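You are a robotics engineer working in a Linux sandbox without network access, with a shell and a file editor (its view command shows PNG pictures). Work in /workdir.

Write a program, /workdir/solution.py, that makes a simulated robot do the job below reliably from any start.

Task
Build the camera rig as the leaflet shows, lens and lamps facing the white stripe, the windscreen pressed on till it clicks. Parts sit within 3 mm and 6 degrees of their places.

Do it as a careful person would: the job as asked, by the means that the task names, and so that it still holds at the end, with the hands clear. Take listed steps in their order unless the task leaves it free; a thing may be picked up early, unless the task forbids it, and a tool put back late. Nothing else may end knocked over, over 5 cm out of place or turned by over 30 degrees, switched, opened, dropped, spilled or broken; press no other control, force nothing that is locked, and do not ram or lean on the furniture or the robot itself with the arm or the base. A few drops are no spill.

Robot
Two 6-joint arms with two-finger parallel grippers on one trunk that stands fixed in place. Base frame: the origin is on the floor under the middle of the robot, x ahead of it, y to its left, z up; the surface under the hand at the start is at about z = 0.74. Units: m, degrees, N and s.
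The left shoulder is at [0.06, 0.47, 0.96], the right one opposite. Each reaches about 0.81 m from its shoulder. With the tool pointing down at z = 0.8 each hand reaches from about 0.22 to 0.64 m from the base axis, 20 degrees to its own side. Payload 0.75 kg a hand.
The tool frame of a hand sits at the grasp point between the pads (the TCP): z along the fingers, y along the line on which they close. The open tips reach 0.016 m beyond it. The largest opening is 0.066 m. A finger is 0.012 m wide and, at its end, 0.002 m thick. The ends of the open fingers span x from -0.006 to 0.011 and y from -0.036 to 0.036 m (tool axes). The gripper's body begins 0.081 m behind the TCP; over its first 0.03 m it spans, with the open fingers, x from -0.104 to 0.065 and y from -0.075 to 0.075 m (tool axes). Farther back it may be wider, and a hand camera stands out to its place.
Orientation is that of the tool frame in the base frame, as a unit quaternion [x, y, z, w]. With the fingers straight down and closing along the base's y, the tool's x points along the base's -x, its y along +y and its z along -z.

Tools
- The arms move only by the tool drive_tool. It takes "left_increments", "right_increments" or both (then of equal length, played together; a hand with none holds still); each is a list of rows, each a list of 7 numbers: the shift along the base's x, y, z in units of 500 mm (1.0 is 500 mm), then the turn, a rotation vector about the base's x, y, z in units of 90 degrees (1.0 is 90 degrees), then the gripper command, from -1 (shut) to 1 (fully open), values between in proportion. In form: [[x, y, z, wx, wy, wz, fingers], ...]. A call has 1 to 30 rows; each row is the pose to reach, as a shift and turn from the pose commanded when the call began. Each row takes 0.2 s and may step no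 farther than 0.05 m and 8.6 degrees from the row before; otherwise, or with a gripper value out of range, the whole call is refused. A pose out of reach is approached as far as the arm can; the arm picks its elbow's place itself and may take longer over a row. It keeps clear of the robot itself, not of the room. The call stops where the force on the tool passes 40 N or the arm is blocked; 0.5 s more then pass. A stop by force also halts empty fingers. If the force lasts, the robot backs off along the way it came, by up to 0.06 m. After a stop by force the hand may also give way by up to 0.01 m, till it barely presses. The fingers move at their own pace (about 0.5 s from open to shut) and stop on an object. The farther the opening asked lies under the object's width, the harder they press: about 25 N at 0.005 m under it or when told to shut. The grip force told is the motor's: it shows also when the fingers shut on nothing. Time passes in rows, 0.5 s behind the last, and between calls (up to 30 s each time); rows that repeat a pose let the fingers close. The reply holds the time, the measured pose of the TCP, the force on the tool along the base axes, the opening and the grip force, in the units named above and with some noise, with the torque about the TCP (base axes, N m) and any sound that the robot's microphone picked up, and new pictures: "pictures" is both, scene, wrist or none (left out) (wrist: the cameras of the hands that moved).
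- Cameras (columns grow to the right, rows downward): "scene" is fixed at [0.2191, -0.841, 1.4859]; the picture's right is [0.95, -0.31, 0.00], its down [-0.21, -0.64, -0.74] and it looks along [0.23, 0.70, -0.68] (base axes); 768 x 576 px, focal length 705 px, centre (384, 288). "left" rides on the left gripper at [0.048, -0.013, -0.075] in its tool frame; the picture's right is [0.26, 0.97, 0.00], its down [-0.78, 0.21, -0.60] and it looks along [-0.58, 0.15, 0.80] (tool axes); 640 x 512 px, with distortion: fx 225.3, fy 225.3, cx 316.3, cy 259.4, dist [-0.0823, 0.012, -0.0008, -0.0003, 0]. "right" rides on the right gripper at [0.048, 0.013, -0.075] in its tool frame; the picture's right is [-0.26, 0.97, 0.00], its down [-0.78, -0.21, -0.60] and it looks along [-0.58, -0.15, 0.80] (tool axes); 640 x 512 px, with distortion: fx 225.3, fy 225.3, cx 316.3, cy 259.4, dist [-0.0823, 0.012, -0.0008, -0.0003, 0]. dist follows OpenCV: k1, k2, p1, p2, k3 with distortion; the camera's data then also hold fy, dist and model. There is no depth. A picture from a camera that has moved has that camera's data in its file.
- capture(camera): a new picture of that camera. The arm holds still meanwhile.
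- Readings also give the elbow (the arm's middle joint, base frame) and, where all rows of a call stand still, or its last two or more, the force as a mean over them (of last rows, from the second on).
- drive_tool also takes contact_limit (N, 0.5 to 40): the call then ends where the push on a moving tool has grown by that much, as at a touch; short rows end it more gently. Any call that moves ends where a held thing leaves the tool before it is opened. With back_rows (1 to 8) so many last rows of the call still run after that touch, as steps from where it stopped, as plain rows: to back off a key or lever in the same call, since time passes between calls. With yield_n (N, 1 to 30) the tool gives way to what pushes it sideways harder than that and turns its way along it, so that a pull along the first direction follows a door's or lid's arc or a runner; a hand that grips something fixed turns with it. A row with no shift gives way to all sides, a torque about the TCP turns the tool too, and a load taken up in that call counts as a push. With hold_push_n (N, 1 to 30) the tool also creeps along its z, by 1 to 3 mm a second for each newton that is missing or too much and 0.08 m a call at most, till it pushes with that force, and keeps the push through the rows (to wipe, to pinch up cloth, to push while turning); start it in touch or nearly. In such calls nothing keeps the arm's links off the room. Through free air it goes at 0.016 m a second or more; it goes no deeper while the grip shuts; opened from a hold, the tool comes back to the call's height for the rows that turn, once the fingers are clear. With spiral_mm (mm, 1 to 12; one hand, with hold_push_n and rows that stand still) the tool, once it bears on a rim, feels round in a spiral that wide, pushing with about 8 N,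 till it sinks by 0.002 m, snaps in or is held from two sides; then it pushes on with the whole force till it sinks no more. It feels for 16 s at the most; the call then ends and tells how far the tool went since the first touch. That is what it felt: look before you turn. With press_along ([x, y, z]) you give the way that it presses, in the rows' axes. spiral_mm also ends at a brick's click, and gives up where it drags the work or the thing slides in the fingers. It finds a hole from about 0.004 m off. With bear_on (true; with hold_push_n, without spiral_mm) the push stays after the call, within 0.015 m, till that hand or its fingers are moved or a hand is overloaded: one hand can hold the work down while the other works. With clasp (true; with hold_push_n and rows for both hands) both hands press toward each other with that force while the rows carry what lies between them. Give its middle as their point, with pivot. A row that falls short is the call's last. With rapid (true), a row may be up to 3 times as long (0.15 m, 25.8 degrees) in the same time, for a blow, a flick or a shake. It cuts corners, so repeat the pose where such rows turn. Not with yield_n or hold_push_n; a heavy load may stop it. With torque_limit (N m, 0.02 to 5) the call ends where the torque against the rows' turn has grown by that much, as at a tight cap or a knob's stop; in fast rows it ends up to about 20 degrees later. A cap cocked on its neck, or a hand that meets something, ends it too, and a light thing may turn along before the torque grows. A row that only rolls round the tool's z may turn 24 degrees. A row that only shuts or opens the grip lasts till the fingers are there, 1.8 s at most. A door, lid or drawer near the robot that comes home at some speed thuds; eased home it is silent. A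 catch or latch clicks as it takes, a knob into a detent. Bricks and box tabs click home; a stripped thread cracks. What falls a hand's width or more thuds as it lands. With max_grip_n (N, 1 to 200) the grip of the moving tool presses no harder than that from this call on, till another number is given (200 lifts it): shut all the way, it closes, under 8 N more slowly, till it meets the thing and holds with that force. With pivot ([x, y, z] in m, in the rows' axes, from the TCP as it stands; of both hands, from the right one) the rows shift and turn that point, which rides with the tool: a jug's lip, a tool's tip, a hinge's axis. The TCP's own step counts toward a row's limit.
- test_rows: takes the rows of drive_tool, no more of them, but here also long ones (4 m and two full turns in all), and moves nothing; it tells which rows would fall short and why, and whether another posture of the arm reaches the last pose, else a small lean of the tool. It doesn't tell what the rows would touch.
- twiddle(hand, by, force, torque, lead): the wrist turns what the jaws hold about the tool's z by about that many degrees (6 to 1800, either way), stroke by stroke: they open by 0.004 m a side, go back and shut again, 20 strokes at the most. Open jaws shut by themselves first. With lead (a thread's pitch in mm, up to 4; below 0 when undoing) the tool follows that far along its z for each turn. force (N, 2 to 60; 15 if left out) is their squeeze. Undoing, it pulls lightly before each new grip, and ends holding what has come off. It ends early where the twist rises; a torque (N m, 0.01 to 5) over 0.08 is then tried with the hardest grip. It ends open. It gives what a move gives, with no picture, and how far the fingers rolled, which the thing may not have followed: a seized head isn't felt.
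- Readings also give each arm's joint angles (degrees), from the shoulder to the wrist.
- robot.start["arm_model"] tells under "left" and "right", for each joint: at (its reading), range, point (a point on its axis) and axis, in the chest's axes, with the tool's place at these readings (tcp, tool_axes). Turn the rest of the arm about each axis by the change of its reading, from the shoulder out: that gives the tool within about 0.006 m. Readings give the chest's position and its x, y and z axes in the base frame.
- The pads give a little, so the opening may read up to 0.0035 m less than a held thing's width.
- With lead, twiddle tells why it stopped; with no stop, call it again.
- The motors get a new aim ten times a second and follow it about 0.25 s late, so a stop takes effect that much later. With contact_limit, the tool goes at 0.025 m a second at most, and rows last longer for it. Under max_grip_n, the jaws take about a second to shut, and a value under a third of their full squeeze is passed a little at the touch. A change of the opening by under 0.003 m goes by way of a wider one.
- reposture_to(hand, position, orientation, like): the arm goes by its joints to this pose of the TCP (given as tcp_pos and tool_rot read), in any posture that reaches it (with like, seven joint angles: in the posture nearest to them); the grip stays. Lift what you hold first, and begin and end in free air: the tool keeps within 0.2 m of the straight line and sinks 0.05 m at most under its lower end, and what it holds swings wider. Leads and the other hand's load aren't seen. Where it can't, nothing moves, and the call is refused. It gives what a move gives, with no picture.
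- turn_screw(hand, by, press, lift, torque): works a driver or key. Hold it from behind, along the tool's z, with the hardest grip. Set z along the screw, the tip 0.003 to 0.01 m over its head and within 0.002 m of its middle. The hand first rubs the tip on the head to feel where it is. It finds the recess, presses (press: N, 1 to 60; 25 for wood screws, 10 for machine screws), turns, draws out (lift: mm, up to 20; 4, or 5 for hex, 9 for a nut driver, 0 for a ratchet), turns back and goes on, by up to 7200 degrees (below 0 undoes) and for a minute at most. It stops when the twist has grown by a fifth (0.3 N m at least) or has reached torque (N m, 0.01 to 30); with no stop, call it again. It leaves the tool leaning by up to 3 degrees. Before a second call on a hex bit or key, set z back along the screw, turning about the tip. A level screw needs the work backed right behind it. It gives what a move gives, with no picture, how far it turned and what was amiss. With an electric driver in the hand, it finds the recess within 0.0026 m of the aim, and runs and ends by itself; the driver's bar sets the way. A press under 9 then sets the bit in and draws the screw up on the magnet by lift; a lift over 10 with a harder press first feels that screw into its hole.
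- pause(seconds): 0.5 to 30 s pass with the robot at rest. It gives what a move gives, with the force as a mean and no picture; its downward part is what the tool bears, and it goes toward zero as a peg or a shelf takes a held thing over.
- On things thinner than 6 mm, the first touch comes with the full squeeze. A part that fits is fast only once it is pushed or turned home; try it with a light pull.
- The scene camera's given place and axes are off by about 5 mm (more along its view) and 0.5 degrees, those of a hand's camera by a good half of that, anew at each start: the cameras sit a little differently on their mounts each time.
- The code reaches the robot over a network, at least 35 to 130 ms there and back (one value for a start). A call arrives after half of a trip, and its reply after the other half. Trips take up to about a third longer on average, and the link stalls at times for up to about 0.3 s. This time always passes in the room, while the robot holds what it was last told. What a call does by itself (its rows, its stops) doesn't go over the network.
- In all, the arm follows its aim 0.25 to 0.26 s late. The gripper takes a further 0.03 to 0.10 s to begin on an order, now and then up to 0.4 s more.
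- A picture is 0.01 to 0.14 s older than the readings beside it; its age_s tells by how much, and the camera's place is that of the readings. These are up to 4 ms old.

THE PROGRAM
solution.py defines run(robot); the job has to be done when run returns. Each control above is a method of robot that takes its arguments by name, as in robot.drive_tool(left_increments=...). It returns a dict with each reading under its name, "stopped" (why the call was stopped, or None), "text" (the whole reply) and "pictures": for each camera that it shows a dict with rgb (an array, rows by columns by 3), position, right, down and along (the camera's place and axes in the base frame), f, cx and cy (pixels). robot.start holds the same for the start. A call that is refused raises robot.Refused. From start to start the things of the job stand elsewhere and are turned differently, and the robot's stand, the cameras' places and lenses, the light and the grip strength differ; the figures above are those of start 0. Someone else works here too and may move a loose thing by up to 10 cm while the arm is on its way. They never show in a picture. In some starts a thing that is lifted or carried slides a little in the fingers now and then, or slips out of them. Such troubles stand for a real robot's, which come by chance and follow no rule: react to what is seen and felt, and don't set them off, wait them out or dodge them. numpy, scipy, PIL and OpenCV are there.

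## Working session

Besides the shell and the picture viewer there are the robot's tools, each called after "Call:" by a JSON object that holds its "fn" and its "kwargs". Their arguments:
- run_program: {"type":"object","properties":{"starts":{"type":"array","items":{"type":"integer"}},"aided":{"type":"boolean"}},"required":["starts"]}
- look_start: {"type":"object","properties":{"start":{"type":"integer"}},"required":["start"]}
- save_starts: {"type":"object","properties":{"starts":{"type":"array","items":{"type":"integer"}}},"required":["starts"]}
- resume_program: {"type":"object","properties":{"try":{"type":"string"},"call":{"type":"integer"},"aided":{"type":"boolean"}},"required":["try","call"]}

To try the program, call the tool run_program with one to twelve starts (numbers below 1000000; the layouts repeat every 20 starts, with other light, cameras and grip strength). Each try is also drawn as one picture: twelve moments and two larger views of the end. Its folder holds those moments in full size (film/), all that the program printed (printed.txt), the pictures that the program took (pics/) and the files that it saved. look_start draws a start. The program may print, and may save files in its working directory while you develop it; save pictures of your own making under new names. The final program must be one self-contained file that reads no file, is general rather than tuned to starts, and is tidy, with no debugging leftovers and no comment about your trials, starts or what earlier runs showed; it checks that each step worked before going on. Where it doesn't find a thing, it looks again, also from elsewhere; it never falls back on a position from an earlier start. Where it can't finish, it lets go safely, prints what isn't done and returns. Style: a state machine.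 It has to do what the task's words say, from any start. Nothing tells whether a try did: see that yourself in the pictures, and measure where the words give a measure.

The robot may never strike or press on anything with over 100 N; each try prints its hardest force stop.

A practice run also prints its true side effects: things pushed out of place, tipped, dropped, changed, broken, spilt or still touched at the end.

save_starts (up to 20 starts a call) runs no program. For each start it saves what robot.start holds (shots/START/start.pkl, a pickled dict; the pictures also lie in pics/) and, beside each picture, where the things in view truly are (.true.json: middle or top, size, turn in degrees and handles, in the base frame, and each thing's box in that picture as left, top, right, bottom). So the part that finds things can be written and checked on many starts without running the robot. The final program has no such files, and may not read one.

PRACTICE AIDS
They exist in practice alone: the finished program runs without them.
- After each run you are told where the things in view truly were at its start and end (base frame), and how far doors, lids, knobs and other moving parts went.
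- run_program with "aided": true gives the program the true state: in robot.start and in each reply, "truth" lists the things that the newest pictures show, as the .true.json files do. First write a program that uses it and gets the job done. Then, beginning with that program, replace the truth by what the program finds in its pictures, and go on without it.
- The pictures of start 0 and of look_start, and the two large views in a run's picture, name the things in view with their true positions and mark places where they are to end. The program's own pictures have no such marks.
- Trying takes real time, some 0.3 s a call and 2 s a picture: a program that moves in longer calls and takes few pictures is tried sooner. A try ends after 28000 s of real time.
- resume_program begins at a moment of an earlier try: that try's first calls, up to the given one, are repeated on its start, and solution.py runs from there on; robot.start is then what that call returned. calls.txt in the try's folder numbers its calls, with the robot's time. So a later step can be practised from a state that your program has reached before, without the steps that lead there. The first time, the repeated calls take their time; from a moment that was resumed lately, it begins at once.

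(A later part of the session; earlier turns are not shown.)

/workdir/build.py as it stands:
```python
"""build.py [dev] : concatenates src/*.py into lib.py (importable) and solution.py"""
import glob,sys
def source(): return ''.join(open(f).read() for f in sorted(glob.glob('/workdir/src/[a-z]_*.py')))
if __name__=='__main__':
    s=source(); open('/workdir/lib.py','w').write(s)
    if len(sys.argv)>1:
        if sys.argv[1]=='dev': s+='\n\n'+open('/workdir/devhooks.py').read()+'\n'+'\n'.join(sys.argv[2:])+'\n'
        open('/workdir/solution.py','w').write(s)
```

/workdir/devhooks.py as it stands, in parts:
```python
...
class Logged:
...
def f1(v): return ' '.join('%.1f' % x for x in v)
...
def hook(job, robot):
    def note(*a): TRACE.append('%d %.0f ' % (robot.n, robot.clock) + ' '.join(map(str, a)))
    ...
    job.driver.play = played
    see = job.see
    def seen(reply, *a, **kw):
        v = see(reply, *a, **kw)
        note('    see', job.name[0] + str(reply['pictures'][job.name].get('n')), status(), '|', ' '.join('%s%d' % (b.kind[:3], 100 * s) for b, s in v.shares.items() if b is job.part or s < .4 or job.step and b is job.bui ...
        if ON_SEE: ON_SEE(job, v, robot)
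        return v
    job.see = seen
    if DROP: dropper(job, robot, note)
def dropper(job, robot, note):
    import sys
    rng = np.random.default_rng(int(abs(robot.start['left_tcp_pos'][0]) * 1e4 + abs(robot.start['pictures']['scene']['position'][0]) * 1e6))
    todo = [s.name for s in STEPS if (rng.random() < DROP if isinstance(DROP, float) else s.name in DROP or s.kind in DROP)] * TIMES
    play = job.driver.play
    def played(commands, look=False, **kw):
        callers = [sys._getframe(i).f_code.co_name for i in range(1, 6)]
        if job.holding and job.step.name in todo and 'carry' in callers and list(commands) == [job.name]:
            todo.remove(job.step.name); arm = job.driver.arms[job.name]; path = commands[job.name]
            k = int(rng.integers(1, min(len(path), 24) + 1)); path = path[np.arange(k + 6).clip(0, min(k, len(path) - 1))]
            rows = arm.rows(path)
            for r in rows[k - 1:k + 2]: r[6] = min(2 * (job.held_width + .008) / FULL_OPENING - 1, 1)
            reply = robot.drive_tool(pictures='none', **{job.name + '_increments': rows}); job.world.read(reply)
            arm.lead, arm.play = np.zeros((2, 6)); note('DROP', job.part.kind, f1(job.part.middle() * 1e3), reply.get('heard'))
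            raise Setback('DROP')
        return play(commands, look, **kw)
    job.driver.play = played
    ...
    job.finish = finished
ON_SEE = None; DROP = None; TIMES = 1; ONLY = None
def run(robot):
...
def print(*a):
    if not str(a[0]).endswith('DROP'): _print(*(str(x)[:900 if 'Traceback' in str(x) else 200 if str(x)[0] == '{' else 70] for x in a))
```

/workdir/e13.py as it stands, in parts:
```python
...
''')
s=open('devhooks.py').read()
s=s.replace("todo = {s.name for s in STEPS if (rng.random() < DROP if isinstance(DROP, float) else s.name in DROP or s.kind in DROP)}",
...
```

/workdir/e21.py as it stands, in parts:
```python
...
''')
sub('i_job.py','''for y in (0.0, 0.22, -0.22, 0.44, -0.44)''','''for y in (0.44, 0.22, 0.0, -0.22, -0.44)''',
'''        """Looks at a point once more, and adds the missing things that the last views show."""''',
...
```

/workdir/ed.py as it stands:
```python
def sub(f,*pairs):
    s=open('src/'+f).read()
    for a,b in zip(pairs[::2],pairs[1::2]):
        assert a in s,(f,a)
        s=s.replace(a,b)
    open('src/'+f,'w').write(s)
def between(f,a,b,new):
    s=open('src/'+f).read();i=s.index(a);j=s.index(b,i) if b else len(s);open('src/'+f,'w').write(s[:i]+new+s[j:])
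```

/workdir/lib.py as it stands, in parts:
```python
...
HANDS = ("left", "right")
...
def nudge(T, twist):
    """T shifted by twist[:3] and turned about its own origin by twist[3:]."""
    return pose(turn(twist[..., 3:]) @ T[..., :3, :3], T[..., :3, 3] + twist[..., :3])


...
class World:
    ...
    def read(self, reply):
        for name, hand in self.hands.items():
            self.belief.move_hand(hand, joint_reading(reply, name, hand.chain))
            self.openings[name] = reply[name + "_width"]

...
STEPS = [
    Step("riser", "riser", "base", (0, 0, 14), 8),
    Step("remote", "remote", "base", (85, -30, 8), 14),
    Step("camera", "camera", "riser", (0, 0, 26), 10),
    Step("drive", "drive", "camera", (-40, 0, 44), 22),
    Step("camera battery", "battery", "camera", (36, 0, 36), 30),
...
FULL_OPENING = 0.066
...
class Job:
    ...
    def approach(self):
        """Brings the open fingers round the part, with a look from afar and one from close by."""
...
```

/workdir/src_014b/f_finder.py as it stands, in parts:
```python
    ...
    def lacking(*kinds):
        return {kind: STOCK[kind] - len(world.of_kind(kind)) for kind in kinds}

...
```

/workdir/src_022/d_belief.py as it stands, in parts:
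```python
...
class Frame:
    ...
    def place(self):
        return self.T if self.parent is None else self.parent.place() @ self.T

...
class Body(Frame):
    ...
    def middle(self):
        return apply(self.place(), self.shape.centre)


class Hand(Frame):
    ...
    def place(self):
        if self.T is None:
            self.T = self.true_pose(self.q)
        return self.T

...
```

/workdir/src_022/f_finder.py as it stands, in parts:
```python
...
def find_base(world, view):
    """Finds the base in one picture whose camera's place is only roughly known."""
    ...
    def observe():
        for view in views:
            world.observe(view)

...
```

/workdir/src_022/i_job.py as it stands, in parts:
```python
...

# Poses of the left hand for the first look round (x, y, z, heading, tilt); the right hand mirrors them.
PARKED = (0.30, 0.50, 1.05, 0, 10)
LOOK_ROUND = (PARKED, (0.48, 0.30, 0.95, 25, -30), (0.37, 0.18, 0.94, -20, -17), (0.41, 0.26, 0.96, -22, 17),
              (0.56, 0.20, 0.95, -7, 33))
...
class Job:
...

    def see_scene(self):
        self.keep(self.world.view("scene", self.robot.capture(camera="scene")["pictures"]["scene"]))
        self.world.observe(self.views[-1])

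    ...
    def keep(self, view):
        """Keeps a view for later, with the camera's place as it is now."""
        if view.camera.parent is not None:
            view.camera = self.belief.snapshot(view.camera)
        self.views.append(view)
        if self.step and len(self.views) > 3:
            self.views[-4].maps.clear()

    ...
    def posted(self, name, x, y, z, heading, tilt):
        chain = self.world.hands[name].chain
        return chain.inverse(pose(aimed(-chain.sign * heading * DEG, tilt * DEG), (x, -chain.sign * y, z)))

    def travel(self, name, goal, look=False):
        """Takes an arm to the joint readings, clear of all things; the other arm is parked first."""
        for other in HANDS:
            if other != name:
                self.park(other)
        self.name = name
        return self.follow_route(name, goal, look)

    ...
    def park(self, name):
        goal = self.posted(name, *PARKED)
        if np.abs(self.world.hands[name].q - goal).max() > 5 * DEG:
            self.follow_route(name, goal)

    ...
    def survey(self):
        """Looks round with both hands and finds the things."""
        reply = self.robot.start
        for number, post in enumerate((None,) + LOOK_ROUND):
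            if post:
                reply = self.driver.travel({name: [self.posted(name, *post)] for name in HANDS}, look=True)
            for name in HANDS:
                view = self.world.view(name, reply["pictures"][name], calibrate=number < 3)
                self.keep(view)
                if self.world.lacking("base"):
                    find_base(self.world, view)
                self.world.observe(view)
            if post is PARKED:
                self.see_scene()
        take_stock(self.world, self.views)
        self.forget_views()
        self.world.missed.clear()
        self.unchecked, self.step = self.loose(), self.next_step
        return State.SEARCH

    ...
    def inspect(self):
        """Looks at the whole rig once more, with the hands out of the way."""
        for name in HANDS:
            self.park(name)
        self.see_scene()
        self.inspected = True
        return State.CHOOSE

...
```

```bash
cd /workdir && cat ed.py && cat > e22.py <<'E'
from ed import *
sub('i_job.py',
'''# Poses of the left hand for the first look round (x, y, z, heading, tilt); the right hand mirrors them.
PARKED = (0.30, 0.50, 1.05, 0, 10)
''','''# Posts of the left hand (x, y, z, heading, tilt); the right hand mirrors them.
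PARKED = (0.30, 0.50, 1.05, 0, 10)
OVERLOOK = (0.36, 0.20, 1.07, 0, 25)
''',
'''    def see_scene(self):
''','''    def see_with_both(self, reply, calibrate=False):
        """Takes in the pictures of both hands, and finds the base in them if it is missing."""
        for name in HANDS:
            view = self.world.view(name, reply["pictures"][name], calibrate)
            self.keep(view)
            if self.world.lacking("base"):
                find_base(self.world, view)
            self.world.observe(view)

    def see_scene(self):
''',
'''    def travel(self, name, goal, look=False):
''','''    def post_both(self, post):
        """Takes both open hands to a post above the things, for a picture from each."""
        for arm in self.driver.arms.values():
            arm.opening = FULL_OPENING
        return self.driver.travel({name: [self.posted(name, *post)] for name in HANDS}, look=True)

    def travel(self, name, goal, look=False):
''')
between('i_job.py','''        reply = self.robot.start
''','''            if post is PARKED:''','''        self.see_with_both(self.robot.start, calibrate=True)
        for post in LOOK_ROUND:
            self.see_with_both(self.post_both(post), calibrate=post in LOOK_ROUND[:2])
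''')
sub('i_job.py','''        """Looks at the whole rig once more, with the hands out of the way."""
        for name in HANDS:
            self.park(name)
        self.see_scene()
        self.inspected = True
''','''        """Looks at the whole rig once more, with all three cameras."""
        self.inspected = True
        for name in HANDS:
            self.park(name)
        self.see_scene()
        self.see_with_both(self.post_both(OVERLOOK))
''')
E
python e22.py && sed -n '/def survey/,/def choose/p' src/i_job.py && cat src/f_finder.py
```

```text
def sub(f,*pairs):
    s=open('src/'+f).read()
    for a,b in zip(pairs[::2],pairs[1::2]):
        assert a in s,(f,a)
        s=s.replace(a,b)
    open('src/'+f,'w').write(s)
def between(f,a,b,new):
    s=open('src/'+f).read();i=s.index(a);j=s.index(b,i) if b else len(s);open('src/'+f,'w').write(s[:i]+new+s[j:])
    def survey(self):
        """Looks round with both hands and finds the things."""
        self.see_with_both(self.robot.start, calibrate=True)
        for post in LOOK_ROUND:
            self.see_with_both(self.post_both(post), calibrate=post in LOOK_ROUND[:2])
            if post is PARKED:
                self.see_scene()
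        take_stock(self.world, self.views)
        self.forget_views()
        self.world.missed.clear()
        self.unchecked, self.step = self.loose(), self.next_step
        return State.SEARCH

    def choose(self):


# ---------------------------------------------------------------- finding things

TABLE_AREA = (0.19, 0.9, -0.64, 0.64)
GRID_STEP = 5 * MM


def likeness(views, shape, places, slack):
    """How well the views show the shape at each of the places: edges times colours, from 0 to 1."""
    edges, colours, edges_seen, colours_seen = np.zeros((4, len(places)))
    middles = places[:, :3, :3] @ shape.centre + places[:, :3, 3]
    for view in views:
        to_camera = inv(view.camera.place())
        middle = apply(to_camera, middles)
        which = np.flatnonzero(view.sees(middle) | (shape.radius > 0.2 * norm(middle)))
        if not len(which):
            continue
        T = (to_camera @ places[which]).astype(np.float32)
        eye = unit(-(middle[which, None] @ T[:, :3, :3])[:, 0])
        angles = np.c_[np.arctan2(eye[:, 1], eye[:, 0]), np.arcsin(eye[:, 2].clip(-1, 1))]
        keys, index = np.unique((angles / (15 * DEG)).round().astype(int) @ [100, 1], return_inverse=True)
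        templates = [shape.template((key + 50) // 100, (key + 50) % 100 - 50) for key in keys]
        points, along, tones = (np.array(field)[index] for field in zip(*templates))
        R = np.swapaxes(T[:, :3, :3], 1, 2)
        points, along = points.astype(np.float32) @ R + T[:, None, :3, 3], along.astype(np.float32) @ R
        uv = view.project(points)
        rows, columns = view.cells(uv)
        seen = view.sees(points, uv) * np.minimum(view.f / norm(middle[which]) / 700, 1.5)[:, None]
        n = along.shape[1]
        tangent = along[..., :2] * points[:, :n, 2:] - points[:, :n, :2] * along[..., 2:]
        bins = (bin_of(tangent) + BINS // 2) % BINS
        edges[which] += (view.edges_near(slack, bins, rows[:, :n], columns[:, :n]) * seen[:, :n]).mean(1)
        colours[which] += (view.tone_map()[tones, rows[:, n:], columns[:, n:]] * seen[:, n:]).mean(1)
        edges_seen[which] += seen[:, :n].mean(1)
        colours_seen[which] += seen[:, n:].mean(1)
    return edges / (edges_seen + 0.15) / 255 * (colours / (colours_seen + 0.05) / 255)


def tone_grid(views, tone, grid):
    """How well the views agree that the points of a grid have a tone, where no known thing explains it."""
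    total, seen = np.zeros((2,) + grid.shape[:2], np.float32)
    for view in views:
        points = apply(inv(view.camera.place()), grid).astype(np.float32)
        uv = view.project(points)
        cells = view.cells(uv)
        sees = view.sees(points, uv) & (view.explained[cells] == 0)
        total += view.tone_map()[tone][cells] * sees / 255
        seen += sees
    return total / (seen + 0.3)


def colour_hints(views, shape, rest, grid):
    """For each point of a level grid, how well the colours there and around suit the shape, and at which yaw."""
    yaws = np.linspace(0, np.pi, int(np.pi * shape.radius / (12 * MM)), endpoint=False)
    hints, half = np.ones((len(yaws),) + grid.shape[:2], np.float32), int(shape.radius / GRID_STEP) + 5
    for tone in np.unique(shape.tones):
        spots = apply(rest, shape.spots[shape.tones == tone])
        if TONES[tone] in ("white", "pale") or norm(spots.mean(0)[:2]) > 15 * MM:
            continue
        agreement = tone_grid(views, tone, grid + UP * spots[:, 2].mean())
        for layer, yaw in zip(hints, yaws):
            inside = np.zeros((2 * half + 1,) * 2, np.float32)
            corners = (spots @ rot_z(yaw).T)[:, 1::-1] / GRID_STEP + half
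            cv2.fillConvexPoly(inside, cv2.convexHull(corners.round().astype(np.int32)), 1)
            around = cv2.dilate(inside, np.ones((9, 9))) - cv2.dilate(inside, np.ones((5, 5)))
            layer *= cv2.filter2D(agreement, -1, inside / inside.sum() - 0.8 * around / around.sum()).clip(0.01)
    return hints.max(0), yaws[hints.argmax(0)]


def strongest_apart(xy, merit, distance, count):
    """Indices of the best entries that lie a distance apart."""
    chosen, merit = [], merit.copy()
    while len(chosen) < count and merit.max() > 0:
        chosen.append(merit.argmax())
        merit[norm(xy - xy[chosen[-1]]) < distance] = 0
    return chosen


def overlaps(shape, place, bodies):
    """Whether the core of the shape would lie within one of the bodies, or the other way round."""
    def within(a, place_a, b, place_b):
        core = a.centre + np.r_[np.eye(3), -np.eye(3), np.zeros((1, 3))] * (a.bounds[1] - a.centre) * 0.6
        core = apply(inv(place_b) @ place_a, core)
        return any(((core > low) & (core < high)).all(1).any() for low, high in b.boxes)

    return any(within(shape, place, body.shape, body.place()) or within(body.shape, body.place(), shape, place)
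               for body in bodies if norm(body.middle() - place[:3, 3]) < body.shape.radius + 2 * shape.radius)


def narrowed(world, views, shape, clouds, reach, freedom, settle=lambda places: places):
    """The likeliest places, with their likeness, that clouds of poses of a shape's middle narrow down to."""
    middle = pose(p=shape.centre)

    def best_of(clouds, slack):
        batches = [settle(batch) for batch in in_batches(clouds.reshape(-1, 4, 4))]
        merit = np.concatenate([likeness(views, shape, batch @ inv(middle), slack) for batch in batches])
        clouds, merit = np.concatenate(batches).reshape(clouds.shape), merit.reshape(clouds.shape[:2])
        return np.take_along_axis(clouds, np.argsort(-merit, 1)[:, :8, None, None], 1), merit.max(1)

    clouds, merit = best_of(clouds, 7 if shape.radius > 0.05 else 3)
    stages = ((3, 0.35 * reach, 8), (3, 0.2 * reach, 6), (1, 1.5 * MM, 5), (1, 0.7 * MM, 4))
    for slack, step, count in (stage for stage in stages for _ in range(sum(freedom) // 3)):
        clouds = clouds[strongest_apart(clouds[:, 0, :2, 3], merit + 1e-6, reach, count)]
        uprights = np.eye(3)[np.abs(clouds[:, :2, 2, :3]).argmax(-1)]
        seeds = np.concatenate([clouds, clouds[:, :2] @ pose(turn(np.pi * uprights))], 1)
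        scatter = np.repeat([step, 1.5 * step / shape.radius], 3) * freedom
        drawn = nudge(np.repeat(seeds, 10, 1), world.rng.normal(size=(len(clouds), 100, 6)) * scatter)
        clouds, merit = best_of(np.concatenate([seeds, drawn], 1), slack)
    return list(zip(merit, clouds[:, 0] @ inv(middle)))


def on_table(world, views, shape, rest):
    """The likeliest places of a shape that rests on the table in a given way, with their likeness."""
    grid = table_grid(*TABLE_AREA, GRID_STEP)
    hints, yaws = colour_hints(views, shape, rest, grid)
    hints[relief(world, grid) > TABLE_Z] = 0
    hints *= (hints > 0.15 * hints.max()) * np.where(hints >= cv2.dilate(hints, np.ones((5, 5))), 1, 0.6)
    grid, yaws, reach = grid.reshape(-1, 3), yaws.ravel(), min(0.35 * shape.radius, 25 * MM)
    peaks = strongest_apart(grid, hints.ravel(), 1.5 * reach, 12)
    if not peaks:
        return []
    scatter = world.rng.uniform(-1, 1, (len(peaks), 400 if shape.radius > 0.05 else 150, 3))
    yaws = yaws[peaks, None] + scatter[..., 2] * (0.2 if shape.radius > 0.1 else np.pi / 2)
    yaws[:, ::2] += np.pi
    clouds = pose(rot_z(yaws), grid[peaks, None] + scatter * [reach, reach, 0]) @ rest @ pose(p=shape.centre)
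    return narrowed(world, views, shape, clouds, reach, (1, 1, 0, 0, 0, 1))


def relief(world, grid):
    """The height of the known things over the points of a grid on the table; nothing lies on the leaflet."""
    heights = np.full(grid.shape[:2], TABLE_Z, np.float32)
    boxes = [(apply(body.place(), box_corners(box)), body.kind) for body in world.bodies for box in body.shape.boxes]
    for corners, kind in sorted(boxes + [(box_corners(PLATFORM), "leaflet")], key=lambda box: box[0][:, 2].max()):
        cells = ((corners - grid[0, 0]) / (grid[1, 1, 0] - grid[0, 0, 0]))[:, 1::-1].round().astype(np.int32)
        cv2.fillConvexPoly(heights, cv2.convexHull(cells), float(corners[:, 2].max() + (kind == "leaflet")))
    return heights


def new_edges(world, view):
    """How sharp the edges are that belong to no known thing, nor to the leaflet's print."""
    known, to_camera = np.zeros_like(view.sight), inv(view.camera.place())
    for outline in filter(None, (world.outline(view, body.shape, body.place(), [body]) for body in world.bodies)):
        known[view.cells(view.project(outline.points))] = 1
    for leaflet in world.of_kind("leaflet"):
        known |= view.hull(apply(to_camera @ leaflet.place(), leaflet.shape.edges[:, 0]), 4)
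    detail = norm(view.image - cv2.GaussianBlur(view.image, (0, 0), 1.3))
    return ((detail - 1.5) / 3).clip(0, 1) * (cv2.dilate(known, np.ones((7, 7))) == 0) * (view.sight > 0)


def anyhow(world, views, shape, around):
    """The likeliest places of a shape that lies around a point in any way, also on other things or against them."""
    grid = grid_around(around, 0.25, GRID_STEP / 2)
    heights, skin = relief(world, grid), np.concatenate([shape.edges[:, 0], shape.ridges[:, 0], shape.spots[::3]])
    skin = skin - shape.centre

    def settle(middles):
        points = apply(middles, skin)
        cells = ((points - grid[0, 0])[..., :2] / (GRID_STEP / 2)).round().astype(int).clip(0, len(heights) - 1)
        room = (points[..., 2] - heights[cells[..., 0], cells[..., 1]]).min(-1)
        return shifted(middles, (room.clip(-2 * MM, 2 * MM) - room)[..., None] * UP)

    floor = np.dstack([grid[..., :2], heights])[::2, ::2][heights[::2, ::2] < TABLE_Z + 0.2]
    spots = np.concatenate([floor + UP * half for half in np.unique(np.diff(shape.bounds, axis=0) / 2)])
    hints, seen = np.zeros((2, len(spots)))
    for view in views:
        points = apply(inv(view.camera.place()), spots)
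        uv, size = view.project(points), 0.4 * shape.radius * view.f / norm(around - view.camera.place()[:3, 3])
        tone = cv2.dilate(view.tone_map()[np.unique(shape.tones)].max(0), np.ones((5, 5))) / np.float32(255)
        hint = cv2.GaussianBlur(new_edges(world, view) * tone, (0, 0), size)[view.cells(uv)]
        hints += np.log(hint + 0.01) * view.sees(points, uv)
        seen += view.sees(points, uv)
    reach = min(0.5 * shape.radius, 20 * MM)
    peaks = strongest_apart(spots, np.exp(hints / seen.clip(1)) * (seen > 1), reach, 20)
    if not peaks:
        return []
    count, rests = 1200, np.array(shape.rests())[:, :3, :3]
    turns = rot_z(world.rng.uniform(0, 2 * np.pi, count)) @ rests[np.arange(count) % len(rests)]
    turns[count // 2:] = Rotation.from_quat(world.rng.normal(size=(count // 2, 4))).as_matrix()
    clouds = pose(turns, spots[peaks, None] + world.rng.normal(size=(len(peaks), count, 3)) * 0.4 * reach)
    return narrowed(world, views, shape, clouds, reach, (1,) * 6, settle)


def askew(world, views, shape, seat, depth):
    """The likeliest places of a shape that has stuck on its way into a seat; a third of it may be hidden there."""
    rise = np.sqrt(world.rng.uniform(size=(8, 1200, 1)))
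    twists = world.rng.normal(size=(8, 1200, 6)) * spread(5.0, 5.0, 2.0, 22.0, 22.0, 8.0) * rise
    clouds = seat @ nudge(pose(p=shape.centre + rise * depth * UP), twists)
    offers = narrowed(world, views, shape, clouds, 0.2 * shape.radius, (1,) * 6)
    return [(1.5 * merit, place) for merit, place in offers]


def mark_explained(views, bodies):
    """Marks the pixels of the known things and of the plate that the arms stand on."""
    plate = [PLATFORM * [1, 0, 1] + [[0, y, 0], [0, y + 0.122, 0]] for y in np.arange(-5, 5) * 0.122]
    boxes = [box_corners(box) for box in plate] + [apply(body.place(), box_corners(box)) for body in bodies
                                                   if body.kind != "leaflet" for box in body.shape.boxes]
    for view in views:
        to_camera = inv(view.camera.place())
        view.explained = np.any([view.hull(apply(to_camera, corners), 1) for corners in boxes], 0)


RESTING = spread(2.0, 2.0, 0.15, 0.1, 0.1, 3.0)     # doubt about a thing just found on a flat surface
LYING = spread(2.0, 2.0, 1.0, 2.0, 2.0, 3.0)
SURE_LIKENESS = 0.3


def best_views(world, views, shape, place):
    """The views that show a shape at a place, with its outline in each; the fullest first."""
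    pairs = [(view, world.outline(view, shape, place)) for view in views]
    return sorted((pair for pair in pairs if pair[1]), key=lambda pair: -len(pair[1].points))


def mean_share(world, views, shape, place):
    """The share of a shape's edges that the best views meet close to a place."""
    return np.mean([outline.fit(view, np.diag(spread(1.5, 1.5) ** 2), np.zeros(6), 3)[3]
                    for view, outline in best_views(world, views, shape, place)[:3]] or 0.0)


def adopt(world, views, kind, T, sigma=RESTING, parent=None, needed=GOOD_FIT):
    """Adds a thing to the world if it is over the table and the views confirm its edges. Gives the body or None."""
    place = T if parent is None else parent.place() @ T
    nearest = apply(place, box_corners(np.array(SHAPES[kind].bounds)))[:, 0].min()
    if nearest < TABLE_AREA[0] - 15 * MM or mean_share(world, views, SHAPES[kind], place) < needed:
        return None
    views, body = best_views(world, views, SHAPES[kind], place)[:4], world.add(kind, T, sigma, parent)
    for view, _ in views:
        world.track(view, body)
    return body


def lettering_shown(view, shape, place):
    """By how many points the view shows more print than blank where the shape should bear letters."""
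    T = inv(view.camera.place()) @ place
    points = apply(T, shape.lettering[~shape.hides(inv(T)[:3, 3], shape.lettering)])
    rows, columns = view.cells(view.project(points[view.sees(points)]))
    return (view.edges_near(1, slice(None), rows, columns).max(0) / 255 - 0.3).sum()


def evidence_for(world, view, body, place, sigma, about=None):
    """How much the view speaks for a body at its best place near a given one, and that place."""
    share, place = world.trial(view, body.shape, place, sigma, [body], about)
    outline = world.outline(view, body.shape, place, [body])
    return (share - 0.35) * np.sqrt(outline.weights).sum() if outline and share >= GOOD_FIT else 0.0, place


def slid_to(world, view, body, guesses):
    """Another pose between the pads, near one of the guesses, that the view shows clearly more of; else None."""
    def evidence(place, *sigmas):
        for sigma in sigmas:
            merit, place = evidence_for(world, view, body, place, sigma, tool @ pose(p=PAD))
        return merit, place

    tool = body.parent.place()
    down = tool[:3, :3] @ (-tool[2, :3] * [1, 0, 1])
    sliding, swinging = (spread(4.0, 0.5, 4.0, 0.6, angle, 0.6) for angle in (4.0, 12.0))
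    starts = [(slide, sliding) for slide in (0, 7, 14, 22, 30)] + [(0, swinging), (8, swinging), (0, spread(3.0, 6.0))]
    offers = [evidence(shifted(tool @ T, drop * MM * down), sigma, sliding) for T in guesses for drop, sigma in starts]
    merit, place = evidence(max(offers, key=lambda offer: offer[0])[1], sliding)
    return inv(tool) @ place if merit > 1.45 * evidence(body.place(), spread(0.5, 0.7))[0] + 0.5 else None


def turned_over(world, view, body):
    """The body's place turned by half a turn, if the view shows clearly more of it there; else None."""
    def evidence(place):
        merit, place = evidence_for(world, view, body, place, spread(2.5, 2.5))
        return merit and merit + lettering_shown(view, shape, place), place

    shape = body.shape
    centre = pose(p=[0, 0, shape.centre[2]])
    turns = [rot_z(np.pi)] * (shape.symmetry == 1)
    if body.place()[2, 2] < 0.7 or len(shape.lettering):
        turns += [rot_x(np.pi), rot_y(np.pi)]
    present, offers = turns and evidence(body.place()), []
    for half_turn in (centre @ pose(R) @ inv(centre) for R in turns):
        merit, place = evidence(present[1] @ half_turn)
        if merit > 1.15 * max(present[0], 0) and merit > 1.15 * evidence(place @ half_turn)[0]:
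            offers.append((merit, place))
    return max(offers, key=lambda offer: offer[0], default=(0, None))[1]


def find(world, views, wanted, rests=slice(0, 1)):
    """Looks on the table for up to the wanted number of each kind, and adds what it finds to the world."""
    mark_explained(views, world.bodies)
    shapes = {kind: SHAPES["plan" if kind == "leaflet" else kind] for kind in wanted}
    offers = [(merit, kind, place) for kind, shape in shapes.items() for rest in shape.rests()[rests]
              for merit, place in on_table(world, views, shape, rest)]
    found = []
    for merit, kind, place in sorted(offers, key=lambda offer: -offer[0]):
        if merit > SURE_LIKENESS and world.lacking(kind) and not overlaps(shapes[kind], place, world.bodies):
            found.append(adopt(world, views, kind, place, RESTING if place[2, 2] > 0.9 else LYING))
    return any(found)


def find_fallen(world, views, kind, around, mouths=()):
    """Looks around a point, and in mouths (seat, depth), for a thing that has fallen, and adds it to the world."""
    shape = SHAPES[kind]
    places = sum((askew(world, views, shape, *mouth) for mouth in mouths), anyhow(world, views, shape, around))
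    offers = [(mean_share(world, views, shape, place), merit, place)
              for merit, place in places if merit > SURE_LIKENESS]
    for share, _, place in sorted(offers, key=lambda offer: -offer[0] ** 2 * offer[1]):
        if share > SURE_FIT and world.lacking(kind) and not overlaps(shape, place, world.of_kind(kind)):
            adopt(world, views, kind, place, spread(2.0, 3.0))


def find_base(world, view):
    """Finds the base in one picture whose camera's place is only roughly known."""
    shape, camera, offers = SHAPES["base"], view.camera.place(), []
    for _, rough in sorted(on_table(world, [view], shape, shape.rests()[0]), key=lambda offer: -offer[0])[:3]:
        for place in (rough, rough @ pose(rot_z(np.pi))):
            for _ in range(2):
                place = world.trial(view, shape, place, spread(8.0, 3.0))[1]
            if view.sees(apply(inv(camera) @ place, shape.spots)).mean() > 0.55:
                offers.append((likeness([view], shape, place[None], 1)[0], place))
    merit, place = max(offers, key=lambda offer: offer[0], default=(0, None))
    if merit > 0.45:
        base = world.add("base", place, spread(30.0, 10.0))
        world.track(view, base, spread(1.0, 0.3))
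        world.belief.pin(base, resting(base, TABLE_Z), np.where(RESTING < 0.2 * np.repeat([MM, DEG], 3), RESTING, 1))


def resting(body, level):
    """The body's place, set flat on a level in the nearest of its ways to lie."""
    place = body.place()
    up = place[2, :3] * [0, 0, 1] if body.shape.symmetry == 0 and abs(place[2, 2]) > 0.7 else place[2, :3]
    if body.shape.symmetry or abs(up[2]) > 0.7:
        up = np.where(np.abs(up) == np.abs(up).max(), np.sign(up), 0)
        depth = (box_corners(np.array(body.shape.bounds)) @ up).min()
    else:
        up, depth = unit(up * [1, 1, 0]), body.shape.bounds[0][0]
    R = turn(np.cross(place[:3, :3] @ up, UP)) @ place[:3, :3]
    R = turn(np.cross(R @ up, UP)) @ R
    return pose(R, np.r_[(body.middle() - R @ body.shape.centre)[:2], level - depth])


def registered(views):
    """The views whose camera's place has been checked against a known thing."""
    return [view for view in views if any(map(view.confirms, view.shares))]


def find_in_racks(world, views):
    for rack in world.of_kind("left rack") + world.of_kind("right rack"):
        for kind, foot in RACK_STOCK[rack.kind]:
            seat = pose(p=np.array(foot) * MM)
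            if world.lacking(kind) and not overlaps(SHAPES[kind], rack.place() @ seat, world.of_kind(kind)):
                adopt(world, views, kind, seat, spread(0.7, 1.5), rack)


def take_stock(world, views):
    """Adds what is missing of the set, the large things first."""
    def observe():
        for view in views:
            world.observe(view)

    for view in views:
        if world.lacking("base"):
            find_base(world, view)
    observe()
    for group in (("left rack", "right rack"), ("leaflet",), ("camera", "lamp"), ("riser", "windscreen", "battery"),
                  ("holder", "microphone", "remote"), ("pole", "filter", "drive")):
        find_in_racks(world, registered(views))
        if world.lacking(*group) and find(world, registered(views), world.lacking(*group)):
            observe()
        if world.lacking(*group) and group[0] not in ("leaflet", "left rack"):
            find(world, registered(views), world.lacking(*group), slice(1, None))
```

```bash
cd /workdir && export OMP_NUM_THREADS=1 OPENBLAS_NUM_THREADS=1 && python - <<'E'
s=open('devhooks.py').read()
s=s.replace("""    if DROP: dropper(job, robot, note)
""","""    if DROP: dropper(job, robot, note)
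    add = job.world.add
    def added(kind, T, *a, **kw):
        b = add(kind, T, *a, **kw)
        if job.step: note('ADD', kind, f1(b.middle() * 1e3), 'up %.2f' % b.place()[2, 2])
        return b
    job.world.add = added if not ON_SEE else add
    rng = np.random.default_rng(int(abs(robot.start['right_tcp_pos'][0]) * 1e4 + abs(robot.start['pictures']['scene']['position'][0]) * 1e6))
    if rng.random() < SHIFT:
        when = [STEPS[int(rng.integers(0, 9))].name]; approach = job.approach
        def shifting():
            if job.step.name in when and 'base' in job.built:
                when.clear(); a = rng.uniform(0, 6.28); d = rng.uniform(.02, .07); base = job.built['base']
                base.T = nudge(base.T, np.r_[d * np.cos(a), d * np.sin(a), 0, 0, 0, rng.normal() * .1]); note('SETBACK', 'x', 'SHIFT base', f1(np.r_[d * np.cos(a), d * np.sin(a)] * 1e3)); print('SHIFT at', job.step.name)
            return approach()
        job.approach = shifting
""").replace("ON_SEE = None; DROP = None;","SHIFT = 0; ON_SEE = None; DROP = None;")
open('devhooks.py','w').write(s)
E
sed -n 1,75p src/d_belief.py; cat smoke.py
```

```text
# ---------------------------------------------------------------- what is believed, and how surely

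class Frame:
    """A pose relative to a parent frame, or to the base frame, with six error states in the filter."""

    def __init__(self, T, parent=None):
        self.T, self.parent, self.slot = T, parent, None

    def place(self):
        return self.T if self.parent is None else self.parent.place() @ self.T

    def own_lever(self):
        return lever(np.eye(3) if self.parent is None else self.parent.place()[:3, :3], self.place()[:3, 3])

    def jacobian(self, states):
        """Twist about the base frame's origin per error state."""
        J = np.zeros((6, states)) if self.parent is None else self.parent.jacobian(states)
        J[:, self.slot] = self.own_lever()
        return J

    def correct(self, error):
        self.T = nudge(self.T, error)

    def rides_on(self, frame):
        return self.parent is not None and (self.parent is frame or self.parent.rides_on(frame))


class Body(Frame):
    """A thing in the room."""

    def __init__(self, kind, T, parent=None):
        super().__init__(T, parent)
        self.kind, self.shape = kind, SHAPES[kind]

    def middle(self):
        return apply(self.place(), self.shape.centre)


class Hand(Frame):
    """Where a hand truly is for a reading: the arm's foot, the joints' zeros, gains and sag, and some play."""

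    PLAY = spread(0.8, 0.3)
    SIGMA = np.r_[PLAY, spread(2.0, 0.5), np.array([0.8, 1.0, 1.2, 2.0, 2.5, 2.0]) * DEG,
                  np.array([0, 0.1, 0.2, 0.8, 1.0, 0.5]) * DEG, np.full(6, 0.004)]
    MID_POSTURE = np.array([45, 15, 85, 0, 75, 0]) * DEG

    def __init__(self, chain, q):
        super().__init__(None)
        self.chain, self.q, self.errors = chain, q, np.zeros(len(self.SIGMA))

    def joint_error(self, q):
        zero, sag, gain = self.errors[12:].reshape(3, 6)
        return zero + sag * self.chain.weight_torque(q) + gain * (q - self.MID_POSTURE)

    def foot(self):
        shoulder = pose(p=self.chain.shoulder)
        return nudge(shoulder, self.errors[6:12]) @ inv(shoulder)

    def true_pose(self, q):
        return nudge(self.foot() @ self.chain.forward(q + self.joint_error(q)), self.errors[:6])

    def reading_for(self, T):
        """The joint readings at which the hand is truly at T; NaN where that is out of reach."""
        q = self.chain.inverse(inv(self.foot()) @ nudge(T, -self.errors[:6]))
        return q - self.joint_error(q - self.errors[12:18])

    def place(self):
        if self.T is None:
            self.T = self.true_pose(self.q)
        return self.T

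    def jacobian(self, states):
        at_tcp = lever(np.eye(3), self.place()[:3, 3])
"""smoke.py RUN lastcall : replays a run's replies into the current solution.py, only to catch exceptions"""
import sys,os,glob
from rp import *
m=module('/workdir/solution.py');R=Replay(glob.glob(f'runs/{sys.argv[1]}*')[0],int(sys.argv[2]))
for e in R.L:
    for p in e.get('reply',{}).get('pictures',{}).values(): p['file']='/workdir/'+p['file'] if p['file'] else None
os.makedirs('/tmp/smoke',exist_ok=True);os.chdir('/tmp/smoke')
try: m.run(R)
except End: pass
print(''.join(open('trace.txt').readlines()[-3:]))
```

```bash
cd /workdir && export OMP_NUM_THREADS=1 OPENBLAS_NUM_THREADS=1 && python build.py dev "MAX_CLOCK=2000" && time python smoke.py 022_start216 40 | cut -c1-150; grep -E "^(38|39|40) " runs/022_start216/trace.txt | cut -c1-150; python build.py dev "MAX_CLOCK=2000" "DROP=0.25" "SHIFT=0.4"
```

```text
clock 135 calls 41 real 56 cpu 58 mem 295 {}
39 132 == camera camera right cost 2.0 seats lean 20>20 w 42
40 135   travel 7 tool 1.0 -1.0 -54.6 0.1 0.3 0.2 | F 2.7 4.2 -1.3 w 56.0
40 135     see r20 tool 1.0 -0.8 -54.6 -0.1 0.1 0.1 | ris73 cam75

38 130   grip 2 seat -0.0 0.0 0.7 0.0 0.0 0.0 | F -0.7 -1.6 -0.3 w 36.0
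39 132   travel 5 seat -0.0 0.0 0.7 0.0 0.0 0.0 | F 5.1 3.7 -1.8 w 36.0
39 132     see r19 seat 0.0 0.5 0.5 0.4 0.0 -0.5 | bas84 rem87
39 132 check -> CHOOSE
39 132 == camera camera right cost 2.0 seats lean 20>20 w 42
40 135   travel 7 tool 1.0 -1.0 -54.6 0.1 0.3 0.2 | F 2.7 4.2 -1.3 w 56.0
40 135     see r20 tool 1.0 -0.8 -54.6 -0.1 0.1 0.1 | ris73 cam75
real	0m57.894s
user	0m57.391s
sys	0m0.635s
```

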